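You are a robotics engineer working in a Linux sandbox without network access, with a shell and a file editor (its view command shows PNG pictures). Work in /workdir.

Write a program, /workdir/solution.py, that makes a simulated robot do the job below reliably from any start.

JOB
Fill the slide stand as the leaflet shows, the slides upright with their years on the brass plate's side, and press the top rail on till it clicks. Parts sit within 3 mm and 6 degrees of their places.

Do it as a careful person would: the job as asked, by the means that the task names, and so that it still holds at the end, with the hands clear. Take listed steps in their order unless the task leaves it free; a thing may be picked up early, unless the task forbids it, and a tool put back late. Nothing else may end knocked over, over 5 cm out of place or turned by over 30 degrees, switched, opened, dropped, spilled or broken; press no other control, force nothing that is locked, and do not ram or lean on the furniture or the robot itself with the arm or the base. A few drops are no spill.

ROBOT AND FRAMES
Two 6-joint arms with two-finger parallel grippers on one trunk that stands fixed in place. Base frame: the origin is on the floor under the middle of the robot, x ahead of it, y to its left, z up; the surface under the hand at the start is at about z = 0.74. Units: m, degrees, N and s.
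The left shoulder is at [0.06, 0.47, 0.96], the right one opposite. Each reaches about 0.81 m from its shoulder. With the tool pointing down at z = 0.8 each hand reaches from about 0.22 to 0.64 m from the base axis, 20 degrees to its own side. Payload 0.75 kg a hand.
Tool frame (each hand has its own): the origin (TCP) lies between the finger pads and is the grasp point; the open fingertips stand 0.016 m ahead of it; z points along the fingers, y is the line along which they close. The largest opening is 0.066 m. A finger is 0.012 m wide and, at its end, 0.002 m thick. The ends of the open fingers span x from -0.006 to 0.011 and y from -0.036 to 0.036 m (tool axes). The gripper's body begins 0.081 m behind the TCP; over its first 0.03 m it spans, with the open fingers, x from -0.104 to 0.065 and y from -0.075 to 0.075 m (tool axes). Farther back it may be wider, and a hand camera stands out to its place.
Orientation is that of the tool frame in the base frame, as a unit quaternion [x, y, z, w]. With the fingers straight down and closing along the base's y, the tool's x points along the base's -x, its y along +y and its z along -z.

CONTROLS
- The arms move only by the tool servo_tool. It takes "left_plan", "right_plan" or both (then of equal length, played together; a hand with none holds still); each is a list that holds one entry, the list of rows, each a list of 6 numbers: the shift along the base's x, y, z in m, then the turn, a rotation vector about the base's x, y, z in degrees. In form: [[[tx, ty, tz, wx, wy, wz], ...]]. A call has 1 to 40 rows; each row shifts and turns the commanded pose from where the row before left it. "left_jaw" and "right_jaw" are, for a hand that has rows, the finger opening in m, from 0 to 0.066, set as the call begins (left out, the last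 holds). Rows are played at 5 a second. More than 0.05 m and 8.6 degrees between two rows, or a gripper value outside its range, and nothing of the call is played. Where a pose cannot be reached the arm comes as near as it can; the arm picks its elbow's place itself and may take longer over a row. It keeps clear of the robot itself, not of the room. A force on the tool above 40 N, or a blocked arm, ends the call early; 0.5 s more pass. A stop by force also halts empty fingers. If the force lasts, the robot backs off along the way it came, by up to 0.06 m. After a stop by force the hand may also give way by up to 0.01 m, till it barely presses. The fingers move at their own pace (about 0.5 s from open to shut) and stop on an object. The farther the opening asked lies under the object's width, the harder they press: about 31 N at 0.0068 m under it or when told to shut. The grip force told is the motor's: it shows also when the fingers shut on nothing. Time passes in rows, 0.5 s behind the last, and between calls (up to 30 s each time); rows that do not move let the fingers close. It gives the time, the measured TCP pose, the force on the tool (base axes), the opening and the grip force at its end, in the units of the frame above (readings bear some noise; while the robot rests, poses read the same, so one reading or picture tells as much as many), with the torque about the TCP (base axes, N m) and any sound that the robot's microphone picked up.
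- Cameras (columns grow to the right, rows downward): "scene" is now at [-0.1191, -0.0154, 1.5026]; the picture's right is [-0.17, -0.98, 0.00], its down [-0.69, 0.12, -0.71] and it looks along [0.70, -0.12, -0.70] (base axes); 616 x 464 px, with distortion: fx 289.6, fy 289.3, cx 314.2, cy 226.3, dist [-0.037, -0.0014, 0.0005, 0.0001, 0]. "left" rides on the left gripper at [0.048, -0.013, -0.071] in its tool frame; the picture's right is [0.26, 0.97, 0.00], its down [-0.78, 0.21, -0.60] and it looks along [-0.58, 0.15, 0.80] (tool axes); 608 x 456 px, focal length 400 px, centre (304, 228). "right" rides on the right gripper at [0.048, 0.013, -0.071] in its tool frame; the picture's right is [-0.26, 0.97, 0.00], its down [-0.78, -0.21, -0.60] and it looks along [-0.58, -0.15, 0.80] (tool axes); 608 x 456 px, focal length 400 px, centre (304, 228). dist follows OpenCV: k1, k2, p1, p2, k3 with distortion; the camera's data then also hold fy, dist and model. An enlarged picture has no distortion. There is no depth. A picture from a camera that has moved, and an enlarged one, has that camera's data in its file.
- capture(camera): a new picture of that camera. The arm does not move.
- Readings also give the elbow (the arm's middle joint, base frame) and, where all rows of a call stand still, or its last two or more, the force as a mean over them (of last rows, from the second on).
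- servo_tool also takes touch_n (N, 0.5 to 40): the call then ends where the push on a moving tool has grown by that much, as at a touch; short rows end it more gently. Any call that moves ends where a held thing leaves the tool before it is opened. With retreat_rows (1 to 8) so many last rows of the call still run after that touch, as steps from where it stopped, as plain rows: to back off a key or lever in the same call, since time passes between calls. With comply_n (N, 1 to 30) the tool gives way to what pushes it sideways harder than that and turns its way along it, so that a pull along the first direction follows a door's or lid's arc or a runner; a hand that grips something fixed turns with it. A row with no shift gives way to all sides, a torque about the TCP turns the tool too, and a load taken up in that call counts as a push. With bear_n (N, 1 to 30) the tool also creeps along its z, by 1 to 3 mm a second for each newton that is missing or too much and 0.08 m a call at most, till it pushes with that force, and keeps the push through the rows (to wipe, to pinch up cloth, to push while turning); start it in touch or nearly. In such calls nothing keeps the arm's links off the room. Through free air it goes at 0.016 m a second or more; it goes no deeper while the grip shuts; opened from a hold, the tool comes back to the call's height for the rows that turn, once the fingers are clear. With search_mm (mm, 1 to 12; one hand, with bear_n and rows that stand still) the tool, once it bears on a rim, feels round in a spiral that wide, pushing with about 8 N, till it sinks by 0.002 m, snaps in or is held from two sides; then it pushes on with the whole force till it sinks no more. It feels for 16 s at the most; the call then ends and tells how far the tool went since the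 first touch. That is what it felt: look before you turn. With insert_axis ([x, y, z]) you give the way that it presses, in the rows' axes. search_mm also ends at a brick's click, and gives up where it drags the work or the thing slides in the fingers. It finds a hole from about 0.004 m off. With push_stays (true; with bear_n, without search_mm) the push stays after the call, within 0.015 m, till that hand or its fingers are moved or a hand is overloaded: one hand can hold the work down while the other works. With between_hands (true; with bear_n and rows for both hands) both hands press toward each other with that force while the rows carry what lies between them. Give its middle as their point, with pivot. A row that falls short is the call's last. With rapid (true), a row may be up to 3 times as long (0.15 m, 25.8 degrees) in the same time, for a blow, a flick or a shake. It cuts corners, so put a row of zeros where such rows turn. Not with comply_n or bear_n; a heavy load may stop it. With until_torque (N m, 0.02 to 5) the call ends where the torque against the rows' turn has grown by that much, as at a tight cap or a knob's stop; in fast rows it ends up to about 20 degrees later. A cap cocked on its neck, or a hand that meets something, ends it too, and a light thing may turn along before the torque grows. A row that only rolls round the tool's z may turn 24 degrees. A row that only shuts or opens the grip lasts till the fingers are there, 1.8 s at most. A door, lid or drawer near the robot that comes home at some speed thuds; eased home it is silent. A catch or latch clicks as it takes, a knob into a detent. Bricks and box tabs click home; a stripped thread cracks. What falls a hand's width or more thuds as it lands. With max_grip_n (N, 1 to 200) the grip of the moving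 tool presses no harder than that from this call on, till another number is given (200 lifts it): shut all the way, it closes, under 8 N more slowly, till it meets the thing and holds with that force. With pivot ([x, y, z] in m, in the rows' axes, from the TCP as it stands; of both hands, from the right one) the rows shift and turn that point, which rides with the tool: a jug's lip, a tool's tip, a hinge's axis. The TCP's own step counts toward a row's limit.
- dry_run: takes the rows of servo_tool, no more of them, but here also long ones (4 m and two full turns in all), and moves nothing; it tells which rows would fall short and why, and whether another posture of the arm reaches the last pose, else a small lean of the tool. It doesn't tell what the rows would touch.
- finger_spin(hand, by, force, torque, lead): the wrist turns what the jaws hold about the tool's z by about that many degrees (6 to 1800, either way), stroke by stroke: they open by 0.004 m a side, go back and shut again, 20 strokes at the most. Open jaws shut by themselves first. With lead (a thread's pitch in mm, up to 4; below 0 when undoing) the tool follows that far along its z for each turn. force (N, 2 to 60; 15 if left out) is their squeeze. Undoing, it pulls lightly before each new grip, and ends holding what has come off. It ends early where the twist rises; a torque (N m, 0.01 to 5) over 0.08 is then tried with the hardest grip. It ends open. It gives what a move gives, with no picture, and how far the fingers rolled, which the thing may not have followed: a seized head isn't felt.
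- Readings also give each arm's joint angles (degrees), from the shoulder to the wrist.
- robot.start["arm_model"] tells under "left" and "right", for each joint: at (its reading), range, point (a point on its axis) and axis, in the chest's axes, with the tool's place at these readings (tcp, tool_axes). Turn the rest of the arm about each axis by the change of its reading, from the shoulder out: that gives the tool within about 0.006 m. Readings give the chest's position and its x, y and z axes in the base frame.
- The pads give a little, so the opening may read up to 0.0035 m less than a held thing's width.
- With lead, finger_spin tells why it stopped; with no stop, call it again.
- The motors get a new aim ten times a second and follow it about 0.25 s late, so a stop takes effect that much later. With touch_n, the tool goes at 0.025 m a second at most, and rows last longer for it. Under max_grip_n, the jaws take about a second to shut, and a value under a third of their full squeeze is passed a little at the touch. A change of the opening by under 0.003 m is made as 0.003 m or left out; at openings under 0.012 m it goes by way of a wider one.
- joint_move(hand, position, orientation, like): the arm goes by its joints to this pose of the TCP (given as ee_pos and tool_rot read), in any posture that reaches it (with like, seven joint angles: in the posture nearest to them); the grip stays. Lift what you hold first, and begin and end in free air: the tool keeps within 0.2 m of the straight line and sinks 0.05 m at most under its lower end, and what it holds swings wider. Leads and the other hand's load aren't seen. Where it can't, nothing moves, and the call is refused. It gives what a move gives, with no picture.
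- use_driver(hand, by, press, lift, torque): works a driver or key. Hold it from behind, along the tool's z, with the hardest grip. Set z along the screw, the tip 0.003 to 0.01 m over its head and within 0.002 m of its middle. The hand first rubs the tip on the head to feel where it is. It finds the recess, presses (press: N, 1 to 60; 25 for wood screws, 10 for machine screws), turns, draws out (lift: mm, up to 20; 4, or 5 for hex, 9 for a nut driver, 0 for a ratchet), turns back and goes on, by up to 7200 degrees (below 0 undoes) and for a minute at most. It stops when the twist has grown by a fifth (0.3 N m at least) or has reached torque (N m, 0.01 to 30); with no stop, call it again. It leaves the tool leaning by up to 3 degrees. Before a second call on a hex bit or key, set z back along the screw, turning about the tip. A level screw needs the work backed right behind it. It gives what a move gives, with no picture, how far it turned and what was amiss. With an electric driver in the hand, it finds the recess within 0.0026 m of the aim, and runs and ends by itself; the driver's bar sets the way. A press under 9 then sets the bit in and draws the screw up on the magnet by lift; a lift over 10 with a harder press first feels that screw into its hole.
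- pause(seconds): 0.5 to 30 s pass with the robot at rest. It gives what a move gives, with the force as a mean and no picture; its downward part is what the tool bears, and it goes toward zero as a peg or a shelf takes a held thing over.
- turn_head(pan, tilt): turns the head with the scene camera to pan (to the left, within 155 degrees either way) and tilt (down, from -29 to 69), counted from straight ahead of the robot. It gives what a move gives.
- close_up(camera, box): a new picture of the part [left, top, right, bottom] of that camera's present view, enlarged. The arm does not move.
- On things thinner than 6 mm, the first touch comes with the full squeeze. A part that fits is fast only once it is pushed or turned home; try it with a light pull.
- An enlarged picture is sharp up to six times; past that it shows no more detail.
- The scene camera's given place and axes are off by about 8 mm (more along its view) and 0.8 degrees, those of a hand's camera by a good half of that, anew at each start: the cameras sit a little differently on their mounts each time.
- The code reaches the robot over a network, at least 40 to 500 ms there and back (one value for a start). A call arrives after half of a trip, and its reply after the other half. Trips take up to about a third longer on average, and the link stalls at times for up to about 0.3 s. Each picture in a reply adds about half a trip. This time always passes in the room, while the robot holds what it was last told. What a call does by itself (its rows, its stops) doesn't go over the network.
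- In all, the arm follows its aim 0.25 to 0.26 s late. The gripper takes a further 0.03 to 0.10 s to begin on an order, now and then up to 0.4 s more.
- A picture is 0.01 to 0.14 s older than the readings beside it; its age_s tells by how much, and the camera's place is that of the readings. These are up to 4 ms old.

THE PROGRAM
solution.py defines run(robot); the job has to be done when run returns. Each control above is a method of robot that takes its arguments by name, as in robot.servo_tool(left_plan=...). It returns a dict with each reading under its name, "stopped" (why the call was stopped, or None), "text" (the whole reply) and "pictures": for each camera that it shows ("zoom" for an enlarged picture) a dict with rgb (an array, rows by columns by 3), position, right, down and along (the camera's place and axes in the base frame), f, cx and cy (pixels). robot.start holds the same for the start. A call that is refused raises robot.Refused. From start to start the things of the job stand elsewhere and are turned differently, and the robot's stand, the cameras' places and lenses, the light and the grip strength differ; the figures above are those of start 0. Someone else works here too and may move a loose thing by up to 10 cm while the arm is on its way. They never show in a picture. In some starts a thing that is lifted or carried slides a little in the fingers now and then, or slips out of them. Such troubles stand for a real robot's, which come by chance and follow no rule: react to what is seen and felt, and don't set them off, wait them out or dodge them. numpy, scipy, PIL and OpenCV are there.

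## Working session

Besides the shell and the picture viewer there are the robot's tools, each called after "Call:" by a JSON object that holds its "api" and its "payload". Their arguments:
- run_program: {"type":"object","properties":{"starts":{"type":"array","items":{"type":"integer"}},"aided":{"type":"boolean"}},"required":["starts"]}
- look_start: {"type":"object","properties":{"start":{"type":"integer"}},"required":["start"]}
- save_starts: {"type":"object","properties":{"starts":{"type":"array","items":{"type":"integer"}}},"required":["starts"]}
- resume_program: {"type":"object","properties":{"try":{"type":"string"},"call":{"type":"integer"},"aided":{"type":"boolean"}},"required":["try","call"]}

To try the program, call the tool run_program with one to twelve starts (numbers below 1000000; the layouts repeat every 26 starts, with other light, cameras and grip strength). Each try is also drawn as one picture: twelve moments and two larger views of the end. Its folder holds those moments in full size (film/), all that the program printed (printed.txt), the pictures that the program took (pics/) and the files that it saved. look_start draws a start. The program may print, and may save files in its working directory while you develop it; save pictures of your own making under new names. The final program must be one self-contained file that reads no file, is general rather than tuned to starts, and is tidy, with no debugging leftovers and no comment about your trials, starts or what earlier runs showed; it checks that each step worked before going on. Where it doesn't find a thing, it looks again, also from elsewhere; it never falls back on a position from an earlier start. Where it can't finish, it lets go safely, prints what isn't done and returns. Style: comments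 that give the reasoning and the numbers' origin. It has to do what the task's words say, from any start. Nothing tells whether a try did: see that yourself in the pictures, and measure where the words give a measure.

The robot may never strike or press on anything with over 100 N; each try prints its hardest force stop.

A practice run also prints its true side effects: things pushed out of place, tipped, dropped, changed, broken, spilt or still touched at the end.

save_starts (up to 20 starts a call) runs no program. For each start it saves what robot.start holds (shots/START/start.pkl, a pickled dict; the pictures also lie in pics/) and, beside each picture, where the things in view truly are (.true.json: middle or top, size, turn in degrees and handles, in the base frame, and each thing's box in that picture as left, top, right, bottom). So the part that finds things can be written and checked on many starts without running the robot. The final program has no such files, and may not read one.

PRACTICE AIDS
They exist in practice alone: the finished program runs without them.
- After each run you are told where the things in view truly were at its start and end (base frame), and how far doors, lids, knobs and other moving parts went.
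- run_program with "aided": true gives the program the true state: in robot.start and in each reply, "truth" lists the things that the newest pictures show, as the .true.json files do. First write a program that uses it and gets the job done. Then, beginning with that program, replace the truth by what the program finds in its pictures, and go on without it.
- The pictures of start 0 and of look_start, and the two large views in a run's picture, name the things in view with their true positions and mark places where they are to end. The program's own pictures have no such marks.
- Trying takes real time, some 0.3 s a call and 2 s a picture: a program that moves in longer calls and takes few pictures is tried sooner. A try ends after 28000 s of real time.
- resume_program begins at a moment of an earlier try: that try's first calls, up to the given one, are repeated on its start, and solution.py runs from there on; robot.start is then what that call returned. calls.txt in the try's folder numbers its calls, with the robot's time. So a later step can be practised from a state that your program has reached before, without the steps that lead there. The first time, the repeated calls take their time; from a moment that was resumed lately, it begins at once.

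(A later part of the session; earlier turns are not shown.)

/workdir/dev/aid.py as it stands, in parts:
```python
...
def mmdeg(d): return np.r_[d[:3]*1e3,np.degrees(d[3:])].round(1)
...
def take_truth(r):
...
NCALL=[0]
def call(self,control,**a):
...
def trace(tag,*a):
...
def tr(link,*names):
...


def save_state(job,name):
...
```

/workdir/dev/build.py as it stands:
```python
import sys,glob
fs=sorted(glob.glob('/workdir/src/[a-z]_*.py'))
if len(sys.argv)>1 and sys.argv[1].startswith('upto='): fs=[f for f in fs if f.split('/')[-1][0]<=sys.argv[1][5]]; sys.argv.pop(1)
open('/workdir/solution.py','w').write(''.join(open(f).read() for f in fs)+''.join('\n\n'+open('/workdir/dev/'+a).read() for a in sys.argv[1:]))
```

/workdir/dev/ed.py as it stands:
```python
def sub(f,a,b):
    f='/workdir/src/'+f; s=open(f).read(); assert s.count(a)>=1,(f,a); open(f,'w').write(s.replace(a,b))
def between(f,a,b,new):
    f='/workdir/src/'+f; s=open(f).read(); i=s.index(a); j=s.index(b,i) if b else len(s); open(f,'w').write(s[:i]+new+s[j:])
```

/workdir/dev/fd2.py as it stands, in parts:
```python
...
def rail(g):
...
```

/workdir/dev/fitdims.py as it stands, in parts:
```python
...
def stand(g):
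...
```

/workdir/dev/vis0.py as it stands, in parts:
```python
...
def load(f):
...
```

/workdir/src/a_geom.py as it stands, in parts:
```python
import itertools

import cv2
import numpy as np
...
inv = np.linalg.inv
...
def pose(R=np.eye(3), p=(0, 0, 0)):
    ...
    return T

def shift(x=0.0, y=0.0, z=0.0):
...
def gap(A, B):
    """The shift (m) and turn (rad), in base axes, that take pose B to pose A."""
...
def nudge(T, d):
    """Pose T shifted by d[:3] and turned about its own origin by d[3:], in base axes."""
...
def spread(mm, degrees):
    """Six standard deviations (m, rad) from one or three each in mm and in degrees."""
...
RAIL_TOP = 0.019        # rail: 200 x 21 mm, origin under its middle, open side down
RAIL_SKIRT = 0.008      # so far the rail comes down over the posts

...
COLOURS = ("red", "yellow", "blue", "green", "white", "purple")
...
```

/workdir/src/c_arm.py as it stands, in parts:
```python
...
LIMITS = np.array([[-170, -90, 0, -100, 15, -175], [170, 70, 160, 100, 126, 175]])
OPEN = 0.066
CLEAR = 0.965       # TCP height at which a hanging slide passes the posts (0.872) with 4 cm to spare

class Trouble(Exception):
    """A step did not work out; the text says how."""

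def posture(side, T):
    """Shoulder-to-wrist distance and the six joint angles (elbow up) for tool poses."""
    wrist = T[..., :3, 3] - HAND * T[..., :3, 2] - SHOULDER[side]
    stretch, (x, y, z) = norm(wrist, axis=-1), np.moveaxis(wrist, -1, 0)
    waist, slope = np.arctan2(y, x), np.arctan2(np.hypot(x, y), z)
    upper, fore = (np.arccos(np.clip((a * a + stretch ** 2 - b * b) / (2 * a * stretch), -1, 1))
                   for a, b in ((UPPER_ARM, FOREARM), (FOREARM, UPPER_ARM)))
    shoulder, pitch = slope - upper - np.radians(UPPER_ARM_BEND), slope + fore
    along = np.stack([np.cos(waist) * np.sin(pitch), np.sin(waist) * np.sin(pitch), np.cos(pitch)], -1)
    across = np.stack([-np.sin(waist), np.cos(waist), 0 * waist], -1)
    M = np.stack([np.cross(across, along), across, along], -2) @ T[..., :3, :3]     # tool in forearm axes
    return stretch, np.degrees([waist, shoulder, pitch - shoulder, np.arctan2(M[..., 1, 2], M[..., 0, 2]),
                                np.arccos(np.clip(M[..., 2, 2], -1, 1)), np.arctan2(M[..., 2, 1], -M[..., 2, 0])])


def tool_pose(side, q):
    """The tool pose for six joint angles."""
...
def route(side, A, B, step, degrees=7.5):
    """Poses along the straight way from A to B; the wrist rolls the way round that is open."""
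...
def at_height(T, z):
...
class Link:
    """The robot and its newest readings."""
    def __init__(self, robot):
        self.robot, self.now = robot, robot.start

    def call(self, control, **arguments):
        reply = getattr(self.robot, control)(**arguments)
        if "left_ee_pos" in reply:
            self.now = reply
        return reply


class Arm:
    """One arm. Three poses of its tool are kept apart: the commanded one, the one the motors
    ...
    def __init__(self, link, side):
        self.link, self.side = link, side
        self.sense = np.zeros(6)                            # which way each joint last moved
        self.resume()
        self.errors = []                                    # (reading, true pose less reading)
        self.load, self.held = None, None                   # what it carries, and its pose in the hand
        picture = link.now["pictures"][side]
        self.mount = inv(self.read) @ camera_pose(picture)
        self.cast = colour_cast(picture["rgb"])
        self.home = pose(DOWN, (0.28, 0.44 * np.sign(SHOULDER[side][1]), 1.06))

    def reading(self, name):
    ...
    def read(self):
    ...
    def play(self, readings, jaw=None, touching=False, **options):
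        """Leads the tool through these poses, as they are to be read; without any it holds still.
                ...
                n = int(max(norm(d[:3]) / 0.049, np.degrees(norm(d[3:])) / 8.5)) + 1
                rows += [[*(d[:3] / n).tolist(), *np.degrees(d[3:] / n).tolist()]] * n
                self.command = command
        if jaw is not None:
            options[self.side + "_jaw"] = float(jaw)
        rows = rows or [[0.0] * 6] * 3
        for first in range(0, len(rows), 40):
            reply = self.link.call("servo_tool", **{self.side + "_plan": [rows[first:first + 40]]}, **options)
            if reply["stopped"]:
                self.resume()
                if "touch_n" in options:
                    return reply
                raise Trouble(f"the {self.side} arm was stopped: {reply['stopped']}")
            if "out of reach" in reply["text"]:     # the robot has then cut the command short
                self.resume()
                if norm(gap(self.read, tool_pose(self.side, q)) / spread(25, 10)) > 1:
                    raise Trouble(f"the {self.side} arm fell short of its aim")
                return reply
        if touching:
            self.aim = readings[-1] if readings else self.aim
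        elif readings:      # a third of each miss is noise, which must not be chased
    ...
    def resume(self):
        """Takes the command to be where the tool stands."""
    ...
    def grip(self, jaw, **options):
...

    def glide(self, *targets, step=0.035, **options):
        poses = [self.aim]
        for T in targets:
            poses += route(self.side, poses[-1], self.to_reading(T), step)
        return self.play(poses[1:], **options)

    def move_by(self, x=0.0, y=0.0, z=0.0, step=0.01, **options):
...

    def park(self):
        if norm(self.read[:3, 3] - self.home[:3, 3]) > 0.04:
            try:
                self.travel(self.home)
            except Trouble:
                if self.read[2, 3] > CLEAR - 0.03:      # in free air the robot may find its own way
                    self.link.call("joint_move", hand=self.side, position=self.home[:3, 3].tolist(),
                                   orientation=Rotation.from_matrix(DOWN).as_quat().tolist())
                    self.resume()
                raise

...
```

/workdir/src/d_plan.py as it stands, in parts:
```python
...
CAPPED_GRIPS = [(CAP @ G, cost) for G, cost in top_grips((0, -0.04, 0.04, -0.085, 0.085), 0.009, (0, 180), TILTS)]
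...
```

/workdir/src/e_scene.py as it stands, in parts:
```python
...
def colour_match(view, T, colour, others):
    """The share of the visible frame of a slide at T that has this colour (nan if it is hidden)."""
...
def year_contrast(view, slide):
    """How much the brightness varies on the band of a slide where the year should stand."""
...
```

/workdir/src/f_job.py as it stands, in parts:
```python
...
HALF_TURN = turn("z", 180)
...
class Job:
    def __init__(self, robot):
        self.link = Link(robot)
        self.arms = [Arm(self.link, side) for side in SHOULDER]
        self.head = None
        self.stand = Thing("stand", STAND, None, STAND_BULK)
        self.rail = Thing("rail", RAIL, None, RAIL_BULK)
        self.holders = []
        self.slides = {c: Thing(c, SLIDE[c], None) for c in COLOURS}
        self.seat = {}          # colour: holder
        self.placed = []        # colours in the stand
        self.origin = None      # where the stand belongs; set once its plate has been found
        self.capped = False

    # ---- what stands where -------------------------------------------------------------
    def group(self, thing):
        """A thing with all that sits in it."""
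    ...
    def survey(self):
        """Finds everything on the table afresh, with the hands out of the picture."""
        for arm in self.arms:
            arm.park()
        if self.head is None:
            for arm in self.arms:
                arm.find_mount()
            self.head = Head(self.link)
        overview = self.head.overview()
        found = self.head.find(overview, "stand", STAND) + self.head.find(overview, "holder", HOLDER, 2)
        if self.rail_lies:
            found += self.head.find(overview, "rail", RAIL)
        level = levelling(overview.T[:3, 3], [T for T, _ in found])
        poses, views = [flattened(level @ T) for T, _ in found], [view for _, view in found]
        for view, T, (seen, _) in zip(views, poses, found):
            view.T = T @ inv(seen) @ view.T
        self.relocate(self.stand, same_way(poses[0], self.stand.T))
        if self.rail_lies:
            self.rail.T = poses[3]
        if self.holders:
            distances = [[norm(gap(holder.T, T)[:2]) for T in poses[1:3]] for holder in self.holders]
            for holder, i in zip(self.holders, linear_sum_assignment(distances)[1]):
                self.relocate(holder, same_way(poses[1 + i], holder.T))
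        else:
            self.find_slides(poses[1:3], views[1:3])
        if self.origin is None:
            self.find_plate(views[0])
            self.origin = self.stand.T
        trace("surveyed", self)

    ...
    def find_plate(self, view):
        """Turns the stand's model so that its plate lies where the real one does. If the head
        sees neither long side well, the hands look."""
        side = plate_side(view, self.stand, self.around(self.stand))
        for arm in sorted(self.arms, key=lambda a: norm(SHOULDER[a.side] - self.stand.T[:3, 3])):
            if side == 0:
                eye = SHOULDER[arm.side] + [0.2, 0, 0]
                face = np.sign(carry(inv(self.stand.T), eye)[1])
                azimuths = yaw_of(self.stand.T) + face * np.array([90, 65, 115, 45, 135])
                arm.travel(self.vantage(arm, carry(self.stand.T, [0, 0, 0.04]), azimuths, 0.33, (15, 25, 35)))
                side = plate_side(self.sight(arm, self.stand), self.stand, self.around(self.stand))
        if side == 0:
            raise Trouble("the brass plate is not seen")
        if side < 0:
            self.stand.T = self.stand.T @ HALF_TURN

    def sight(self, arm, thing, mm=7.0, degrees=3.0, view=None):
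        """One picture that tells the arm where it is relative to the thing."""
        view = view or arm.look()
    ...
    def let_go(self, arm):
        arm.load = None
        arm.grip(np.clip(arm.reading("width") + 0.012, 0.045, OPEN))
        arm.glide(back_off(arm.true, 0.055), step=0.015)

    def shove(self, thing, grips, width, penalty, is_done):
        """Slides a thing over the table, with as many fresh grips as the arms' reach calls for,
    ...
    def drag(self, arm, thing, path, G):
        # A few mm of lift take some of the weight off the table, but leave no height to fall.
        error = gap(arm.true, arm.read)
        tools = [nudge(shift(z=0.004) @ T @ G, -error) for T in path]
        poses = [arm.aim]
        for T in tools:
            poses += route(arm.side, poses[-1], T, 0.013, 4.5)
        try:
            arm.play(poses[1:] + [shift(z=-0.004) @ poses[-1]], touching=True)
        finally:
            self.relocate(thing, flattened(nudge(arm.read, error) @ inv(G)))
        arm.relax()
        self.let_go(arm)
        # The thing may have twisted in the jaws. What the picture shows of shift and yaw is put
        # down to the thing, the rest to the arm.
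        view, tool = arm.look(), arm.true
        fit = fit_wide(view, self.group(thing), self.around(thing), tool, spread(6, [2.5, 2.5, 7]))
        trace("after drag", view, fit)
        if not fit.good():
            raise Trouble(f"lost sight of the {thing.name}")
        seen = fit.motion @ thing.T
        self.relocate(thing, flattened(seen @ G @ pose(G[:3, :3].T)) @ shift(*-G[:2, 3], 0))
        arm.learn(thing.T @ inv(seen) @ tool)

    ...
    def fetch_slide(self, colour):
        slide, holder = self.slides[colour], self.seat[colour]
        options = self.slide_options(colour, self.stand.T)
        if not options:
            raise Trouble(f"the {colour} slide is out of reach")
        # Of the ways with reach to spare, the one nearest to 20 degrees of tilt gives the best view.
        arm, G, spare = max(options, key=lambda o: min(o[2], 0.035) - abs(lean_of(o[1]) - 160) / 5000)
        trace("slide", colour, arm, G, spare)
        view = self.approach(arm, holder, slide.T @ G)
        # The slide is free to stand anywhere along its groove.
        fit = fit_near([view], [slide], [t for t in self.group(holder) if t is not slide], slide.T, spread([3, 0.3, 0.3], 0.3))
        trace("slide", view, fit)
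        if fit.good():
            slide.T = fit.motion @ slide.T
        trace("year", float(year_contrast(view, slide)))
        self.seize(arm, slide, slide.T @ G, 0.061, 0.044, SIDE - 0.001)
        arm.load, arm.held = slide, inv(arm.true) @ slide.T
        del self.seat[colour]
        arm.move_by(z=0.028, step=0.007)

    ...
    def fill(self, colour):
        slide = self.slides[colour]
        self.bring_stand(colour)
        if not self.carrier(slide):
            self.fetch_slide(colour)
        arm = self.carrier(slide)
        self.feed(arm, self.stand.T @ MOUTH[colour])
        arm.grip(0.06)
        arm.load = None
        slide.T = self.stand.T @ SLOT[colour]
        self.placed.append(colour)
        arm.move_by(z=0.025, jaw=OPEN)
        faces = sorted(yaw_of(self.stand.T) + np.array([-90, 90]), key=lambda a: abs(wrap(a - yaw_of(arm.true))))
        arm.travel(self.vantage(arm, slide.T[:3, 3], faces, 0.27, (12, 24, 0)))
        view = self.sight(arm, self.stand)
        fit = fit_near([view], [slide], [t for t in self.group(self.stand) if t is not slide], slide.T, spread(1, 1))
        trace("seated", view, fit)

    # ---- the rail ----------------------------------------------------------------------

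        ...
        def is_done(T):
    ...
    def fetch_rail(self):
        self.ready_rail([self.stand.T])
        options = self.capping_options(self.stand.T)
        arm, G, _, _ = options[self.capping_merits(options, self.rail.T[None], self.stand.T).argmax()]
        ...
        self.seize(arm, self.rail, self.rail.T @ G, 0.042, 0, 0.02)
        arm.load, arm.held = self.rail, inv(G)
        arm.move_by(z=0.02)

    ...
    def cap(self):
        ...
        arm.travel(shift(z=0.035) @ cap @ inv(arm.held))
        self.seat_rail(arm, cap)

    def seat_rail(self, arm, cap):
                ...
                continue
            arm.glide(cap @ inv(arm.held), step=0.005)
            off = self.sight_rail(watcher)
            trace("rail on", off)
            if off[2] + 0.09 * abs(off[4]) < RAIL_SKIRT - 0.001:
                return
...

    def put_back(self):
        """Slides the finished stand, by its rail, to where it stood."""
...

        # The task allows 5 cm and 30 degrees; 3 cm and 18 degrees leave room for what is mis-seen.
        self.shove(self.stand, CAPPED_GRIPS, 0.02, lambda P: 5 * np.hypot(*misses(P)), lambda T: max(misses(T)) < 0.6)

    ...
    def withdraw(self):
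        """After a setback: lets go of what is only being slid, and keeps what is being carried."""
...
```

```bash
cd /workdir; cat > dev/t7.py <<'E'
import re,sys
exec(open('/workdir/src/a_geom.py').read()+open('/workdir/src/b_vis.py').read()+open('/workdir/src/c_arm.py').read())
np.set_printoptions(precision=3,suppress=True,linewidth=170)
txt=open('/workdir/runs/014_start12/texts.txt').read().split('--- ')[1:]
def get(n,k): return np.array(eval(re.search(k+r': (\[.*\])',txt[n-1]).group(1)))
def jac(side,q):
    T=tool_pose(side,q); return np.array([gap(tool_pose(side,q+1e-3*e),T)/np.radians(1e-3) for e in np.eye(6)]).T
rc={60:[-0.9,-0.2,9.2,0,-0.1,-0.6],61:[-0.7,0.6,14.6,0.1,-0.6,-0.2],62:[-1.1,1.6,20.7,0.3,-0.9,-0.1],63:[-1.2,2.6,26.8,0.7,-1.2,0.3]}
for n,d in rc.items():
    T=pose(Rotation.from_quat(get(n,'right_tool_rot')).as_matrix(),get(n,'right_ee_pos'))
    q=posture('right',T)[1]; J=jac('right',q); W=np.r_[get(n,'right_force'),get(n,'right_wrist_torque')]
    d=np.array(d)*spread(1,1); C=nudge(T,-d)
    dq=np.radians(q-posture('right',C)[1])
    print(n,'tau',J.T@W,'dq',np.degrees(dq),'K',(J.T@W)/dq)
print(q,get(63,'right_joint angles'))
K=np.array([43,265,227,10,37,10.4])
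print('compliance per N (mm,deg)',(J@np.diag(1/K)@J.T@[0,0,1,0,0,0])/spread(1,1))
E
python3 dev/t7.py
```

```text
60 tau [-0.086 -4.59  -2.947 -0.456 -0.533  0.091] dq [ 0.171 -0.441 -0.932  0.077  1.547  0.   ] K [     -28.648      595.899      181.193     -339.354      -19.738 51863499.87 ]
61 tau [ 1.777 -8.975 -6.252 -0.749 -1.594  0.032] dq [ 0.273 -0.882 -0.976 -0.256  1.644 -0.327] K [372.624 583.194 367.198 167.527 -55.548  -5.67 ]
62 tau [  1.165 -10.362  -5.419  -1.038  -0.008   0.013] dq [ 0.403 -1.298 -1.262 -0.371  2.043 -0.499] K [165.748 457.259 246.075 160.414  -0.229  -1.549]
63 tau [  1.676 -12.42   -6.076  -1.132   0.32   -0.032] dq [ 0.451 -1.97  -1.051 -0.445  1.875 -0.797] K [212.809 361.3   331.188 145.611   9.784   2.282]
[ 71.003  46.633  56.2   -31.204  61.501  62.792] [ 71.   46.7   0.   56.  -31.2  61.7  62.7]
compliance per N (mm,deg) [ 1.509  0.449  2.788  0.101 -0.552  0.145]
```

```bash
cd /workdir; cat > dev/e10.py <<'E'
def run(robot):
    link=Link(robot); log=[]
    def read(): return pose(Rotation.from_quat(link.now['right_tool_rot']).as_matrix(),link.now['right_ee_pos'])
    link.call('pause',seconds=1)
    T0=read(); q0=posture('right',T0)[1]; C=T0
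    def go(dq):
        nonlocal C
        N=tool_pose('right',q0+dq); d=gap(N,C); C=N
        r=link.call('servo_tool',right_plan=[[[*(d[:3]/2).tolist(),*np.degrees(d[3:]/2).tolist()]]*2+[[0.]*6]*5])
        log.append((q0+dq,posture('right',read())[1],np.r_[r['right_force'],r['right_wrist_torque']],r['right_joint angles']))
    go(np.zeros(6))
    for j,a in enumerate((0.8,1.5,1.5,3,3,2)):
        for s in (1,-0.5,0): go(np.eye(6)[j]*a*s+[0,0.7,0.4,0,0,0])
    pickle.dump(log,open('log.pkl','wb'))
E
python3 dev/build.py aid.py e10.py
```

```text
(no output)
```

Call:
{"api": "resume_program", "payload": {"try": "014_start12", "call": 239, "aided": true}}

```text
start 12: the program ran to its end; ended at 532 s after 20 calls; force stops 0; side effects: sv rail is still touched; picture: runs/016_start12/film.png
truly, at the start (base frame, m): slide stand middle [0.379, 0.036, 0.806], turned 85.0 degrees; red framed slide middle [0.584, -0.28, 0.773], turned -71.0 degrees; yellow framed slide middle [0.597, 0.213, 0.773], turned -120.0 degrees; blue framed slide middle [0.556, 0.281, 0.773], turned -120.0 degrees; green framed slide middle [0.638, -0.221, 0.773], turned -71.0 degrees; white framed slide middle [0.56, -0.208, 0.773], turned -71.0 degrees; purple framed slide middle [0.518, 0.215, 0.773], turned -120.0 degrees; top rail middle [0.553, -0.026, 0.749], turned 75.0 degrees; slide holder middle [0.605, -0.232, 0.749], turned -71.0 degrees
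truly, at the end (base frame, m): slide stand middle [0.345, 0.07, 0.807], turned 17.0 degrees; red framed slide middle [0.288, 0.053, 0.788], turned 17.0 degrees; yellow framed slide middle [0.345, 0.07, 0.788], turned 17.0 degrees; blue framed slide middle [0.401, 0.087, 0.788], turned 17.0 degrees; green framed slide middle [0.289, 0.054, 0.838], turned 17.0 degrees; white framed slide middle [0.345, 0.071, 0.838], turned 17.0 degrees; purple framed slide middle [0.402, 0.088, 0.838], turned 17.0 degrees; top rail middle [0.345, 0.072, 0.877], turned 17.0 degrees; slide holder middle [0.567, 0.23, 0.749], turned -120.0 degrees; slide holder middle [0.603, -0.233, 0.749], turned -71.0 degrees
```

```bash
cd /workdir; cat > dev/t7.py <<'E'
import re,sys,pickle
exec(open('/workdir/src/a_geom.py').read()+open('/workdir/src/b_vis.py').read()+open('/workdir/src/c_arm.py').read())
np.set_printoptions(precision=2,suppress=True,linewidth=170)
def jac(side,q):
    T=tool_pose(side,q); return np.array([gap(tool_pose(side,q+1e-3*e),T)/np.radians(1e-3) for e in np.eye(6)]).T
log=pickle.load(open('/workdir/runs/016_start12/log.pkl','rb'))
dq=np.array([q-c for c,q,W,_ in log]); tau=np.array([jac('right',q).T@W for c,q,W,_ in log])
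for a,b,l in zip(dq,tau,log): print(a,b,l[2])
for j in range(6):
    p=np.polyfit(np.radians(dq[:,j]),tau[:,j],1); print(j,p,np.std(np.polyval(p,np.radians(dq[:,j]))-tau[:,j]))
E
python3 dev/t7.py
```

```text
[ 0.04 -0.02  0.09 -0.17 -0.09  0.12] [ 0.32 -2.79 -1.39  0.02 -0.07  0.11] [-1.1  -1.    4.6   0.18  0.25  0.01]
[-0.59 -0.57 -0.28 -0.71 -0.03  0.26] [-1.71 -3.44  0.62 -0.15  2.04  0.15] [ -3.9  -14.1    6.6    0.57   0.18   0.19]
[ 0.58 -0.55 -0.24 -0.72 -0.09  0.26] [-0.28 -4.18  0.64  0.15  2.31  0.14] [ -7.2  -15.4    8.1    0.56   0.15   0.2 ]
[ 0.17 -0.54 -0.26 -0.72 -0.09  0.24] [ 0.31 -5.36 -2.64 -0.33 -0.12  0.14] [-1.7  -2.4   8.7   0.35  0.18  0.07]
[ 0.26 -2.09  0.05 -1.2  -0.3   0.49] [-1.02 -9.13 -2.37 -0.79  1.87  0.14] [ -5.6  -15.    16.1    0.59   0.15   0.22]
[ 0.12 -0.08  0.28 -0.68 -0.54  0.73] [-0.34 -1.98 -0.5  -0.14  0.21  0.16] [-1.4  -4.3   2.9   0.54 -0.11  0.13]
[ 0.13 -0.71  0.05 -0.69 -0.33  0.67] [-1.7  -3.23  0.84 -0.14  2.11  0.24] [ -4.4  -14.8    6.1    0.68   0.03   0.14]
[ 0.22 -0.99 -0.77 -1.16 -0.82  0.9 ] [ 1.57 -9.65 -8.87 -1.11 -3.98  0.2 ] [ 5.5  15.8  13.5   0.38  0.35  0.05]
[ 0.12 -0.52  0.35 -0.51 -0.04  0.21] [-1.87 -1.97  2.64 -0.07  3.3   0.09] [ -6.6  -19.7    4.9    0.47  -0.11   0.17]
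[ 0.14 -0.44 -0.51 -0.52  0.02  0.33] [ 0.35 -4.99 -2.48 -0.3  -0.22  0.2 ] [-1.8  -2.5   7.8   0.5   0.06  0.08]
[-0.36 -0.64 -0.53 -1.78 -0.21 -0.24] [ 0.47 -8.58 -6.78 -1.58 -2.21 -0.07] [ 3.9   9.4  13.2  -0.27 -0.17 -0.1 ]
[ 0.35 -0.52 -0.21  0.05 -0.07  0.56] [ 1.75 -6.16 -4.86 -0.13 -1.77  0.24] [ 0.4   7.3   9.3   0.17  0.5  -0.12]
[ 0.32 -0.59  0.12 -1.47 -0.41  0.69] [ 1.46 -6.03 -4.97 -0.67 -1.97  0.13] [ 1.2   7.5   8.7   0.21 -0.01 -0.03]
[ 0.26 -0.63 -0.15 -1.06 -1.76  0.97] [ 0.53 -3.86 -4.34 -0.71 -2.7   0.21] [ 3.9   8.5   3.9   0.79 -0.26  0.21]
[ 0.2  -0.91  0.43 -0.85  0.91  0.54] [-0.11 -5.04  0.47 -0.33  3.12  0.09] [ -8.2  -14.8   10.8   -0.38  -0.1   -0.35]
[ 0.23 -0.83  0.25 -0.83 -0.5   0.5 ] [ 1.03 -7.   -5.34 -0.6  -1.81  0.16] [ 1.5   6.6  10.6   0.19  0.31 -0.03]
[ 0.14 -0.72  0.03 -0.62 -0.14 -1.29] [ 0.12 -5.92 -3.29 -0.78 -0.39 -0.14] [-0.1  -0.5   9.8   0.05  0.13  0.21]
[ 0.13 -0.75  0.07 -0.61 -0.18  1.6 ] [-0.7  -4.18 -0.06 -0.15  1.81  0.3 ] [ -5.2  -12.1    7.7    0.47  -0.03  -0.07]
[ 0.13 -0.82  0.26 -0.72 -0.43  0.73] [ 1.57 -7.72 -6.16 -0.61 -2.13  0.26] [ 1.5   9.2  11.7   0.05  0.31 -0.24]
0 [88.04 -0.12] 1.0330337139170418
1 [208.59  -2.85] 1.6841716290060236
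2 [251.6   -2.34] 2.680509672348308
3 [46.11  0.19] 0.26088373130413717
4 [152.42   0.68] 1.670251922637955
5 [9.3  0.07] 0.048491990635138704
```

```bash
cd /workdir; cat > dev/e10.py <<'E'
def run(robot):
    link=Link(robot); arm=Arm.__new__(Arm); arm.__dict__.update(link=link,side='right',sense=np.zeros(6),errors=[]); arm.resume()
    start=arm.read; q=posture('right',start)[1]
    J=np.array([gap(tool_pose('right',q+0.01*e),tool_pose('right',q)) for e in np.eye(6)]).T/np.radians(0.01)
    give=J@(J[2]/np.array([150,280,250,50,150,10])); print('give per 10 N',mmdeg(10*give))
    trim=np.zeros(6)
    for f in (5,10,14,18,21,24,27,30,33):
        r=arm.play(route('right',arm.aim,nudge(start,trim-f*give),0.004),touching=True)
        drift=gap(arm.read,start); print(f,'drift',mmdeg(drift),arm.reading('force')); tr(link,'stand','rail')
        trim[:2]-=1.0*drift[:2]
        if 'snap' in r['text'] or arm.reading('force')[2]>35: break
    arm.play(route('right',arm.aim,at_height(start,arm.read[2,3]),0.008),touching=True); print(mmdeg(gap(arm.read,start)),arm.reading('force')); tr(link,'stand','rail')
    arm.grip(0.045); tr(link,'stand','rail')
E
python3 dev/build.py aid.py e10.py
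```

```text
(no output)
```

Call:
{"api": "resume_program", "payload": {"try": "014_start12", "call": 239, "aided": true}}

```text
start 12: the program ran to its end; ended at 495 s after 8 calls; force stops 0; side effects: none; picture: runs/017_start12/film.png
truly, at the start (base frame, m): slide stand middle [0.379, 0.036, 0.806], turned 85.0 degrees; red framed slide middle [0.584, -0.28, 0.773], turned -71.0 degrees; yellow framed slide middle [0.597, 0.213, 0.773], turned -120.0 degrees; blue framed slide middle [0.556, 0.281, 0.773], turned -120.0 degrees; green framed slide middle [0.638, -0.221, 0.773], turned -71.0 degrees; white framed slide middle [0.56, -0.208, 0.773], turned -71.0 degrees; purple framed slide middle [0.518, 0.215, 0.773], turned -120.0 degrees; top rail middle [0.553, -0.026, 0.749], turned 75.0 degrees; slide holder middle [0.605, -0.232, 0.749], turned -71.0 degrees
truly, at the end (base frame, m): slide stand middle [0.345, 0.072, 0.806], turned 18.0 degrees; red framed slide middle [0.289, 0.054, 0.787], turned 18.0 degrees; yellow framed slide middle [0.345, 0.073, 0.787], turned 18.0 degrees; blue framed slide middle [0.401, 0.09, 0.787], turned 18.0 degrees; green framed slide middle [0.289, 0.055, 0.837], turned 18.0 degrees; white framed slide middle [0.345, 0.073, 0.837], turned 18.0 degrees; purple framed slide middle [0.401, 0.091, 0.837], turned 18.0 degrees; top rail middle [0.345, 0.072, 0.875], turned 18.0 degrees; slide holder middle [0.567, 0.23, 0.749], turned -120.0 degrees; slide holder middle [0.603, -0.233, 0.749], turned -71.0 degrees
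give per 10 N [ 4.3  4.4 19.7  1.7 -1.6  0.3]
5 drift [ 0.2 -0.3 -1.4 -0.1 -0.3  0.1] [1.7, 8.0, 17.9]
   truth stand [0.345, 0.072, 0.806] 18.0 0
   truth rail [0.345, 0.073, 0.876] 18.0 1
   SOUND 3 heard: snap
10 drift [-0.2 -0.5 -2.6 -0.3 -0.4  0. ] [0.0, 0.7, 19.6]
   truth stand [0.345, 0.072, 0.806] 18.0 0
   truth rail [0.345, 0.072, 0.875] 18.0 1
[-0.4  0.7 -2.2  0.   0.   0. ] [1.9, 10.2, 1.3]
   truth stand [0.345, 0.073, 0.806] 18.0 1
   truth rail [0.345, 0.074, 0.875] 18.0 0
   truth stand [0.345, 0.072, 0.806] 18.0 0
   truth rail [0.345, 0.072, 0.875] 18.0 0
```

```bash
cd /workdir; cat > dev/p.py <<'E'
from ed import *
sub('a_geom.py','import itertools\n','import itertools\nimport re\n')
sub('a_geom.py','RAIL_SKIRT = 0.008      # so far the rail comes down over the posts','RAIL_SKIRT = 0.0065     # so far the rail comes down over the posts; the last 2 mm take a push')
sub('c_arm.py','''        self.robot, self.now = robot, robot.start
''','''        self.robot, self.now, self.clicks = robot, robot.start, 0
''')
sub('c_arm.py','''            self.now = reply
''','''            self.now = reply
        self.clicks += bool(re.search("heard:.*(snap|click)", reply["text"]))
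''')
sub('c_arm.py','''            if reply["stopped"]:
                self.resume()
                if "touch_n" in options:
                    return reply
                raise''','''            if self.load and self.reading("width") < self.span - 0.003:
                lost, self.load = self.load, None
                self.resume()
                raise Dropped(lost)
            if reply["stopped"]:
                self.resume()
                if "touch_n" in options:
                    return reply
                raise''')
sub('c_arm.py','''def posture(side, T):''','''class Dropped(Trouble):
    def __init__(self, thing):
        super().__init__(f"the {thing.name} slipped out of the fingers")
        self.thing = thing


def posture(side, T):''')
sub('c_arm.py','''        self.load, self.held = None, None                   # what it carries, and its pose in the hand
''','''        self.load = self.held = self.span = None            # what it carries, its pose in the hand, its width
''')
sub('c_arm.py','''    def glide(self''','''    def carry_off(self, thing):
        self.load, self.held, self.span = thing, inv(self.true) @ thing.T, self.reading("width")

    def glide(self''')
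sub('c_arm.py','''    def park(self):''','''    def press(self, is_done):
        """Pushes straight down, harder and harder till is_done(), and lets up again. The joints
        are springs: a command that merely lay lower would also push sideways."""
        start, trim = self.read, np.zeros(6)
        q = posture(self.side, start)[1]
        J = np.array([gap(tool_pose(self.side, q + e), start) for e in 0.1 * np.eye(6)]).T / np.radians(0.1)
        give = J @ (J[2] / STIFFNESS)
        for force in range(4, 37, 3):
            if is_done() or self.reading("force")[2] > 33:      # the robot stops at 40 N
                break
            self.play(route(self.side, self.aim, nudge(start, trim - force * give), 0.004), touching=True)
            trim[:2] -= gap(self.read, start)[:2]
            trace("press", force, gap(self.read, start), self.reading("force"))
        self.play(route(self.side, self.aim, at_height(start, self.read[2, 3]), 0.008), touching=True)
        return is_done()

    def park(self):''')
sub('c_arm.py','OPEN = 0.066\n','STIFFNESS = np.array([150, 280, 250, 50, 150, 10])      # N m per radian, from pushes against a stop\nOPEN = 0.066\n')
sub('f_job.py','''        arm.load, arm.held = slide, inv(arm.true) @ slide.T
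''','''        arm.carry_off(slide)
''')
sub('f_job.py','''        arm.load, arm.held = self.rail, inv(G)
''','''        arm.carry_off(self.rail)
''')
sub('f_job.py','''        arm.grip(0.06)
        arm.load = None
''','''        arm.load = None
        arm.grip(0.06)
''')
sub('f_job.py','''        trace("seated", view, fit)
''','''        trace("seated", view, fit)
        trace("colour", float(colour_match(view, slide.T, colour, [t for t in self.group(self.stand) if t is not slide])), float(year_contrast(view, slide)))
''')
sub('f_job.py','''        self.seat_rail(arm, cap)
''','''        clicks = self.link.clicks
        self.seat_rail(arm, cap)
        if not arm.press(lambda: self.link.clicks > clicks):
            arm.move_by(z=0.02)
            raise Trouble("the rail does not click")
        self.capped, self.rail.T = True, cap
        self.let_go(arm)
''')
sub('f_job.py','''            arm.glide(cap @ inv(arm.held), step=0.005)
''','''            arm.glide(shift(z=-0.002) @ cap @ inv(arm.held), step=0.005)
''')
sub('f_job.py','''off[2] + 0.09 * abs(off[4]) < RAIL_SKIRT - 0.001:''','''off[2] + 0.09 * abs(off[4]) < RAIL_SKIRT - 0.0015:''')
sub('f_job.py','''        if self.origin is None:
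            self.find_plate(views[0])
            self.origin = self.stand.T
''','''        if not self.plate_found:
            self.find_plate(views[0])
''')
sub('f_job.py','''            self.stand.T = self.stand.T @ HALF_TURN

''','''            self.stand.T = self.stand.T @ HALF_TURN
        self.plate_found = True

''')
sub('f_job.py','''        self.origin = None      # where the stand belongs; set once its plate has been found
        self.capped = False
''','''        self.origin = None      # where the stand was before it was first slid
        self.plate_found = self.capped = False
''')
sub('f_job.py','''        # A few mm of lift take''','''        if thing is self.stand and self.origin is None:
            self.origin = thing.T
        # A few mm of lift take''')
sub('f_job.py','''        self.shove(self.stand, CAPPED_GRIPS''','''        if self.origin is not None:
            self.shove(self.stand, CAPPED_GRIPS''')
E
cd dev; python3 p.py; cat > e8.py <<'E'
def run(robot):
    job=Job(robot); take_truth(robot.start)
    for attempt in range(6):
        try:
            job.withdraw(); job.survey()
            for c in COLOURS:
                if c not in job.placed: job.fill(c); save_state(job,f'state_{NCALL[0]}.pkl')
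            if not job.capped: job.cap(); save_state(job,f'state_{NCALL[0]}.pkl')
            job.put_back()
            for a in job.arms: a.park()
            print('DONE calls',NCALL[0],'time',job.link.now['time_s'],'cpu',time.process_time())
            break
        except Dropped as e:
            print(NCALL[0],'DROPPED',e); save_state(job,f'state_{NCALL[0]}.pkl')
            for a in job.arms: a.park()
            tr(job.link,e.thing.name); break
        except (Trouble,robot.Refused) as e: print(NCALL[0],'TROUBLE',e)
E
cat >> aid.py <<'E'


import builtins
_LOG=open('log.txt','w')
def print(*a):
    s=' '.join(str(x) for x in a); _LOG.write(s+'\n'); _LOG.flush()
    if any(w in s for w in ('TROUBLE','DROPPED','DONE','SOUND','STOP','truth ','Not done')) and 'surveyed' not in s or VERBOSE[0]: builtins.print(s[:170])
VERBOSE=[False]
E
cd ..; python3 dev/build.py aid.py e8.py; python3 -c "import solution"; rm -f log.txt
```

```text
(no output)
```

Call:
{"api": "run_program", "payload": {"starts": [21,12,101,102,103,104,105,106], "aided": true}}

```text
start 21: the program ran to its end; ended at 433 s after 248 calls; force stops 0; side effects: none; picture: runs/018_start21/film.png
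truly, at the start (base frame, m): slide stand middle [0.401, -0.015, 0.806], turned -7.0 degrees; red framed slide middle [0.514, -0.287, 0.773], turned -125.0 degrees; yellow framed slide middle [0.546, 0.248, 0.773], turned -63.0 degrees; blue framed slide middle [0.466, 0.251, 0.773], turned -63.0 degrees; green framed slide middle [0.593, -0.296, 0.773], turned -125.0 degrees; white framed slide middle [0.557, -0.225, 0.773], turned -125.0 degrees; purple framed slide middle [0.5, 0.183, 0.773], turned -63.0 degrees; top rail middle [0.601, 0.012, 0.749], turned 106.0 degrees; slide holder middle [0.514, 0.232, 0.749], turned -63.0 degrees; slide holder middle [0.564, -0.276, 0.749], turned -125.0 degrees
truly, at the end (base frame, m): slide stand middle [0.35, 0.061, 0.806], turned 7.0 degrees; white framed slide middle [0.35, 0.06, 0.837], turned 8.0 degrees; purple framed slide middle [0.408, 0.068, 0.837], turned 7.0 degrees; top rail middle [0.63, -0.005, 0.749], turned 102.0 degrees; slide holder middle [0.564, -0.276, 0.749], turned -125.0 degrees; slide leaflet middle [0.881, 0.016, 0.873], turned -88.0 degrees; slide holder middle [0.514, 0.232, 0.749], turned -63.0 degrees
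174 TROUBLE the grip on the rail failed
190 TROUBLE the grip on the rail failed
205 TROUBLE the grip on the rail failed
219 TROUBLE the grip on the rail failed
233 TROUBLE the grip on the rail failed
248 TROUBLE the grip on the rail failed

start 12: the program ran to its end; ended at 412 s after 185 calls; force stops 0; side effects: none; picture: runs/018_start12/film.png
truly, at the start (base frame, m): slide stand middle [0.379, 0.036, 0.806], turned 85.0 degrees; red framed slide middle [0.584, -0.28, 0.773], turned -71.0 degrees; yellow framed slide middle [0.597, 0.213, 0.773], turned -120.0 degrees; blue framed slide middle [0.556, 0.281, 0.773], turned -120.0 degrees; green framed slide middle [0.638, -0.221, 0.773], turned -71.0 degrees; white framed slide middle [0.56, -0.208, 0.773], turned -71.0 degrees; purple framed slide middle [0.518, 0.215, 0.773], turned -120.0 degrees; top rail middle [0.553, -0.026, 0.749], turned 75.0 degrees; slide holder middle [0.605, -0.232, 0.749], turned -71.0 degrees
truly, at the end (base frame, m): slide stand middle [0.357, 0.014, 0.806], turned 87.0 degrees; red framed slide middle [0.354, -0.045, 0.787], turned 87.0 degrees; yellow framed slide middle [0.357, 0.014, 0.787], turned 87.0 degrees; blue framed slide middle [0.361, 0.073, 0.787], turned 87.0 degrees; green framed slide middle [0.354, -0.045, 0.837], turned 87.0 degrees; white framed slide middle [0.357, 0.014, 0.837], turned 87.0 degrees; purple framed slide middle [0.361, 0.073, 0.837], turned 87.0 degrees; top rail middle [0.357, 0.014, 0.875], turned 87.0 degrees
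   SOUND 169 heard: snap
DONE calls 185 time 412.3 cpu 44.694137549

start 101: the program ran to its end; ended at 536 s after 250 calls; force stops 0; side effects: none; picture: runs/018_start101/film.png
truly, at the start (base frame, m): slide stand middle [0.427, -0.034, 0.806], turned -74.0 degrees; red framed slide middle [0.488, -0.377, 0.773], turned -67.0 degrees; yellow framed slide middle [0.482, 0.198, 0.773], turned -126.0 degrees; blue framed slide middle [0.448, 0.27, 0.773], turned -126.0 degrees; green framed slide middle [0.538, -0.314, 0.773], turned -67.0 degrees; white framed slide middle [0.459, -0.306, 0.773], turned -67.0 degrees; purple framed slide middle [0.403, 0.208, 0.773], turned -126.0 degrees; top rail middle [0.673, -0.304, 0.749], turned 85.0 degrees; slide holder middle [0.454, 0.218, 0.749], turned -126.0 degrees
truly, at the end (base frame, m): slide stand middle [0.429, -0.048, 0.806], turned -77.0 degrees; red framed slide middle [0.416, 0.01, 0.787], turned -77.0 degrees; yellow framed slide middle [0.43, -0.048, 0.787], turned -77.0 degrees; blue framed slide middle [0.443, -0.105, 0.787], turned -77.0 degrees; green framed slide middle [0.416, 0.009, 0.837], turned -77.0 degrees; white framed slide middle [0.429, -0.049, 0.837], turned -77.0 degrees; purple framed slide middle [0.443, -0.105, 0.837], turned -77.0 degrees; top rail middle [0.429, -0.048, 0.875], turned 103.0 degrees; slide holder middle [0.505, -0.328, 0.749], turned -67.0 degrees; slide holder middle [0.454, 0.218, 0.749], turned -126.0 degrees
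   STOP 21 stopped in row 2 (right hand): the held thing left the tool; the commanded pose is now the measured one
21 TROUBLE the right arm was stopped: stopped in row 2 (right hand): the held thing left the tool; the commanded pose is now the measured one
40 TROUBLE lost sight of the stand
   SOUND 234 heard: snap
DONE calls 250 time 536.1 cpu 49.860262337

start 102: the program ran to its end; ended at 370 s after 227 calls; force stops 0; side effects: none; picture: runs/018_start102/film.png
truly, at the start (base frame, m): slide stand middle [0.491, 0.013, 0.806], turned -73.0 degrees; red framed slide middle [0.582, -0.294, 0.773], turned -94.0 degrees; yellow framed slide middle [0.614, 0.266, 0.773], turned -100.0 degrees; blue framed slide middle [0.552, 0.315, 0.773], turned -100.0 degrees; green framed slide middle [0.655, -0.262, 0.773], turned -94.0 degrees; white framed slide middle [0.588, -0.219, 0.773], turned -94.0 degrees; purple framed slide middle [0.538, 0.241, 0.773], turned -100.0 degrees; top rail middle [0.292, -0.001, 0.749], turned 81.0 degrees; slide holder middle [0.579, 0.272, 0.749], turned -100.0 degrees
truly, at the end (base frame, m): slide stand middle [0.493, 0.021, 0.806], turned -66.0 degrees; red framed slide middle [0.469, 0.075, 0.787], turned -66.0 degrees; yellow framed slide middle [0.493, 0.02, 0.787], turned -66.0 degrees; blue framed slide middle [0.517, -0.033, 0.787], turned -66.0 degrees; green framed slide middle [0.469, 0.075, 0.837], turned -66.0 degrees; white framed slide middle [0.493, 0.021, 0.837], turned -66.0 degrees; purple framed slide middle [0.517, -0.033, 0.837], turned -66.0 degrees; top rail middle [0.493, 0.021, 0.875], turned 114.0 degrees
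69 TROUBLE the stand is not where it was
80 TROUBLE the stand is not where it was
   SOUND 211 heard: snap
DONE calls 227 time 369.8 cpu 45.036527873

start 103: the program ran to its end; ended at 429 s after 208 calls; force stops 0; side effects: none; picture: runs/018_start103/film.png
truly, at the start (base frame, m): slide stand middle [0.42, -0.088, 0.806], turned -175.0 degrees; red framed slide middle [0.473, -0.273, 0.773], turned -111.0 degrees; yellow framed slide middle [0.479, 0.222, 0.773], turned -110.0 degrees; blue framed slide middle [0.426, 0.281, 0.773], turned -110.0 degrees; green framed slide middle [0.552, -0.262, 0.773], turned -111.0 degrees; white framed slide middle [0.5, -0.202, 0.773], turned -111.0 degrees; purple framed slide middle [0.4, 0.21, 0.773], turned -110.0 degrees; top rail middle [0.406, 0.04, 0.749], turned -157.0 degrees; slide holder middle [0.52, -0.25, 0.749], turned -111.0 degrees; slide holder middle [0.446, 0.234, 0.749], turned -110.0 degrees
truly, at the end (base frame, m): slide stand middle [0.4, -0.07, 0.806], turned -175.0 degrees; red framed slide middle [0.459, -0.064, 0.787], turned -175.0 degrees; yellow framed slide middle [0.4, -0.069, 0.787], turned -175.0 degrees; blue framed slide middle [0.341, -0.075, 0.787], turned -175.0 degrees; white framed slide middle [0.4, -0.07, 0.837], turned -175.0 degrees; purple framed slide middle [0.342, -0.075, 0.837], turned -175.0 degrees; top rail middle [0.4, -0.07, 0.875], turned 5.0 degrees; slide holder middle [0.445, 0.234, 0.749], turned -110.0 degrees; slide holder middle [0.519, -0.25, 0.749], turned -111.0 degrees
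   SOUND 97 heard: thud
   SOUND 191 heard: snap
DONE calls 208 time 428.8 cpu 37.997224824

start 104: the program ran to its end; ended at 603 s after 287 calls; force stops 0; side effects: none; picture: runs/018_start104/film.png
truly, at the start (base frame, m): slide stand middle [0.588, -0.123, 0.806], turned -40.0 degrees; red framed slide middle [0.524, -0.38, 0.773], turned -111.0 degrees; yellow framed slide middle [0.466, 0.135, 0.773], turned -123.0 degrees; blue framed slide middle [0.428, 0.205, 0.773], turned -123.0 degrees; green framed slide middle [0.603, -0.37, 0.773], turned -111.0 degrees; white framed slide middle [0.552, -0.309, 0.773], turned -111.0 degrees; purple framed slide middle [0.387, 0.141, 0.773], turned -123.0 degrees; top rail middle [0.351, -0.113, 0.749], turned 37.0 degrees; slide holder middle [0.437, 0.154, 0.749], turned -123.0 degrees; slide holder middle [0.571, -0.357, 0.749], turned -111.0 degrees
truly, at the end (base frame, m): slide stand middle [0.582, -0.128, 0.806], turned -41.0 degrees; red framed slide middle [0.537, -0.089, 0.787], turned -41.0 degrees; yellow framed slide middle [0.582, -0.128, 0.787], turned -41.0 degrees; blue framed slide middle [0.627, -0.166, 0.787], turned -41.0 degrees; green framed slide middle [0.537, -0.089, 0.837], turned -41.0 degrees; white framed slide middle [0.582, -0.128, 0.837], turned -40.0 degrees; purple framed slide middle [0.626, -0.167, 0.837], turned -41.0 degrees; top rail middle [0.582, -0.128, 0.875], turned -41.0 degrees; slide holder middle [0.57, -0.357, 0.749], turned -111.0 degrees
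26 TROUBLE the stand is not where it was
48 TROUBLE lost sight of the stand
   SOUND 84 heard: thud
   SOUND 120 heard: thud
   SOUND 234 heard: snap
DONE calls 287 time 602.5 cpu 69.315987546

start 105: the program ran to its end; ended at 360 s after 190 calls; force stops 0; side effects: none; picture: runs/018_start105/film.png
truly, at the start (base frame, m): slide stand middle [0.542, -0.006, 0.806], turned 40.0 degrees; red framed slide middle [0.502, -0.353, 0.773], turned -102.0 degrees; yellow framed slide middle [0.557, 0.221, 0.773], turned -118.0 degrees; blue framed slide middle [0.513, 0.287, 0.773], turned -118.0 degrees; green framed slide middle [0.579, -0.33, 0.773], turned -102.0 degrees; white framed slide middle [0.518, -0.278, 0.773], turned -102.0 degrees; purple framed slide middle [0.478, 0.22, 0.773], turned -118.0 degrees; top rail middle [0.357, 0.14, 0.749], turned -105.0 degrees; slide holder middle [0.526, 0.237, 0.749], turned -118.0 degrees; slide holder middle [0.544, -0.323, 0.749], turned -102.0 degrees
truly, at the end (base frame, m): slide stand middle [0.533, 0.004, 0.806], turned 36.0 degrees; red framed slide middle [0.486, -0.03, 0.787], turned 36.0 degrees; yellow framed slide middle [0.533, 0.004, 0.787], turned 36.0 degrees; blue framed slide middle [0.581, 0.039, 0.787], turned 36.0 degrees; green framed slide middle [0.486, -0.03, 0.837], turned 36.0 degrees; white framed slide middle [0.534, 0.005, 0.837], turned 36.0 degrees; purple framed slide middle [0.581, 0.039, 0.837], turned 36.0 degrees; top rail middle [0.533, 0.004, 0.875], turned 36.0 degrees; slide holder middle [0.545, -0.323, 0.749], turned -102.0 degrees; slide holder middle [0.523, 0.239, 0.749], turned -118.0 degrees
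   SOUND 68 heard: thud
   SOUND 173 heard: snap
DONE calls 190 time 359.8 cpu 32.876379078

start 106: the program ran to its end; ended at 667 s after 325 calls; force stops 0; side effects: sv rail is still touched; picture: runs/018_start106/film.png
truly, at the start (base frame, m): slide stand middle [0.428, 0.104, 0.806], turned -118.0 degrees; red framed slide middle [0.413, -0.228, 0.773], turned -102.0 degrees; yellow framed slide middle [0.456, 0.337, 0.773], turned -122.0 degrees; blue framed slide middle [0.416, 0.407, 0.773], turned -122.0 degrees; green framed slide middle [0.49, -0.206, 0.773], turned -102.0 degrees; white framed slide middle [0.43, -0.154, 0.773], turned -102.0 degrees; purple framed slide middle [0.376, 0.342, 0.773], turned -122.0 degrees; top rail middle [0.58, 0.005, 0.749], turned -76.0 degrees; slide holder middle [0.426, 0.356, 0.749], turned -122.0 degrees; slide holder middle [0.456, -0.199, 0.749], turned -102.0 degrees
truly, at the end (base frame, m): slide stand middle [0.334, 0.096, 0.806], turned -50.0 degrees; red framed slide middle [0.297, 0.141, 0.787], turned -50.0 degrees; yellow framed slide middle [0.335, 0.097, 0.787], turned -50.0 degrees; blue framed slide middle [0.373, 0.052, 0.787], turned -50.0 degrees; green framed slide middle [0.297, 0.141, 0.837], turned -50.0 degrees; white framed slide middle [0.334, 0.096, 0.837], turned -50.0 degrees; purple framed slide middle [0.373, 0.052, 0.837], turned -50.0 degrees; top rail middle [0.305, 0.115, 0.91], turned 129.0 degrees; slide holder middle [0.457, -0.199, 0.749], turned -102.0 degrees; slide holder middle [0.425, 0.356, 0.749], turned -122.0 degrees
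   SOUND 74 heard: thud
257 TROUBLE the rail does not go over the posts
301 TROUBLE the rail does not go over the posts
313 TROUBLE the rail is not seen over the stand
   STOP 323 stopped in row 12 (left hand): the arm was blocked; the commanded pose is now the measured one
323 TROUBLE the right arm was stopped: stopped in row 12 (left hand): the arm was blocked; the commanded pose is now the measured one
324 TROUBLE the left arm fell short of its aim
325 TROUBLE the left arm fell short of its aim
```

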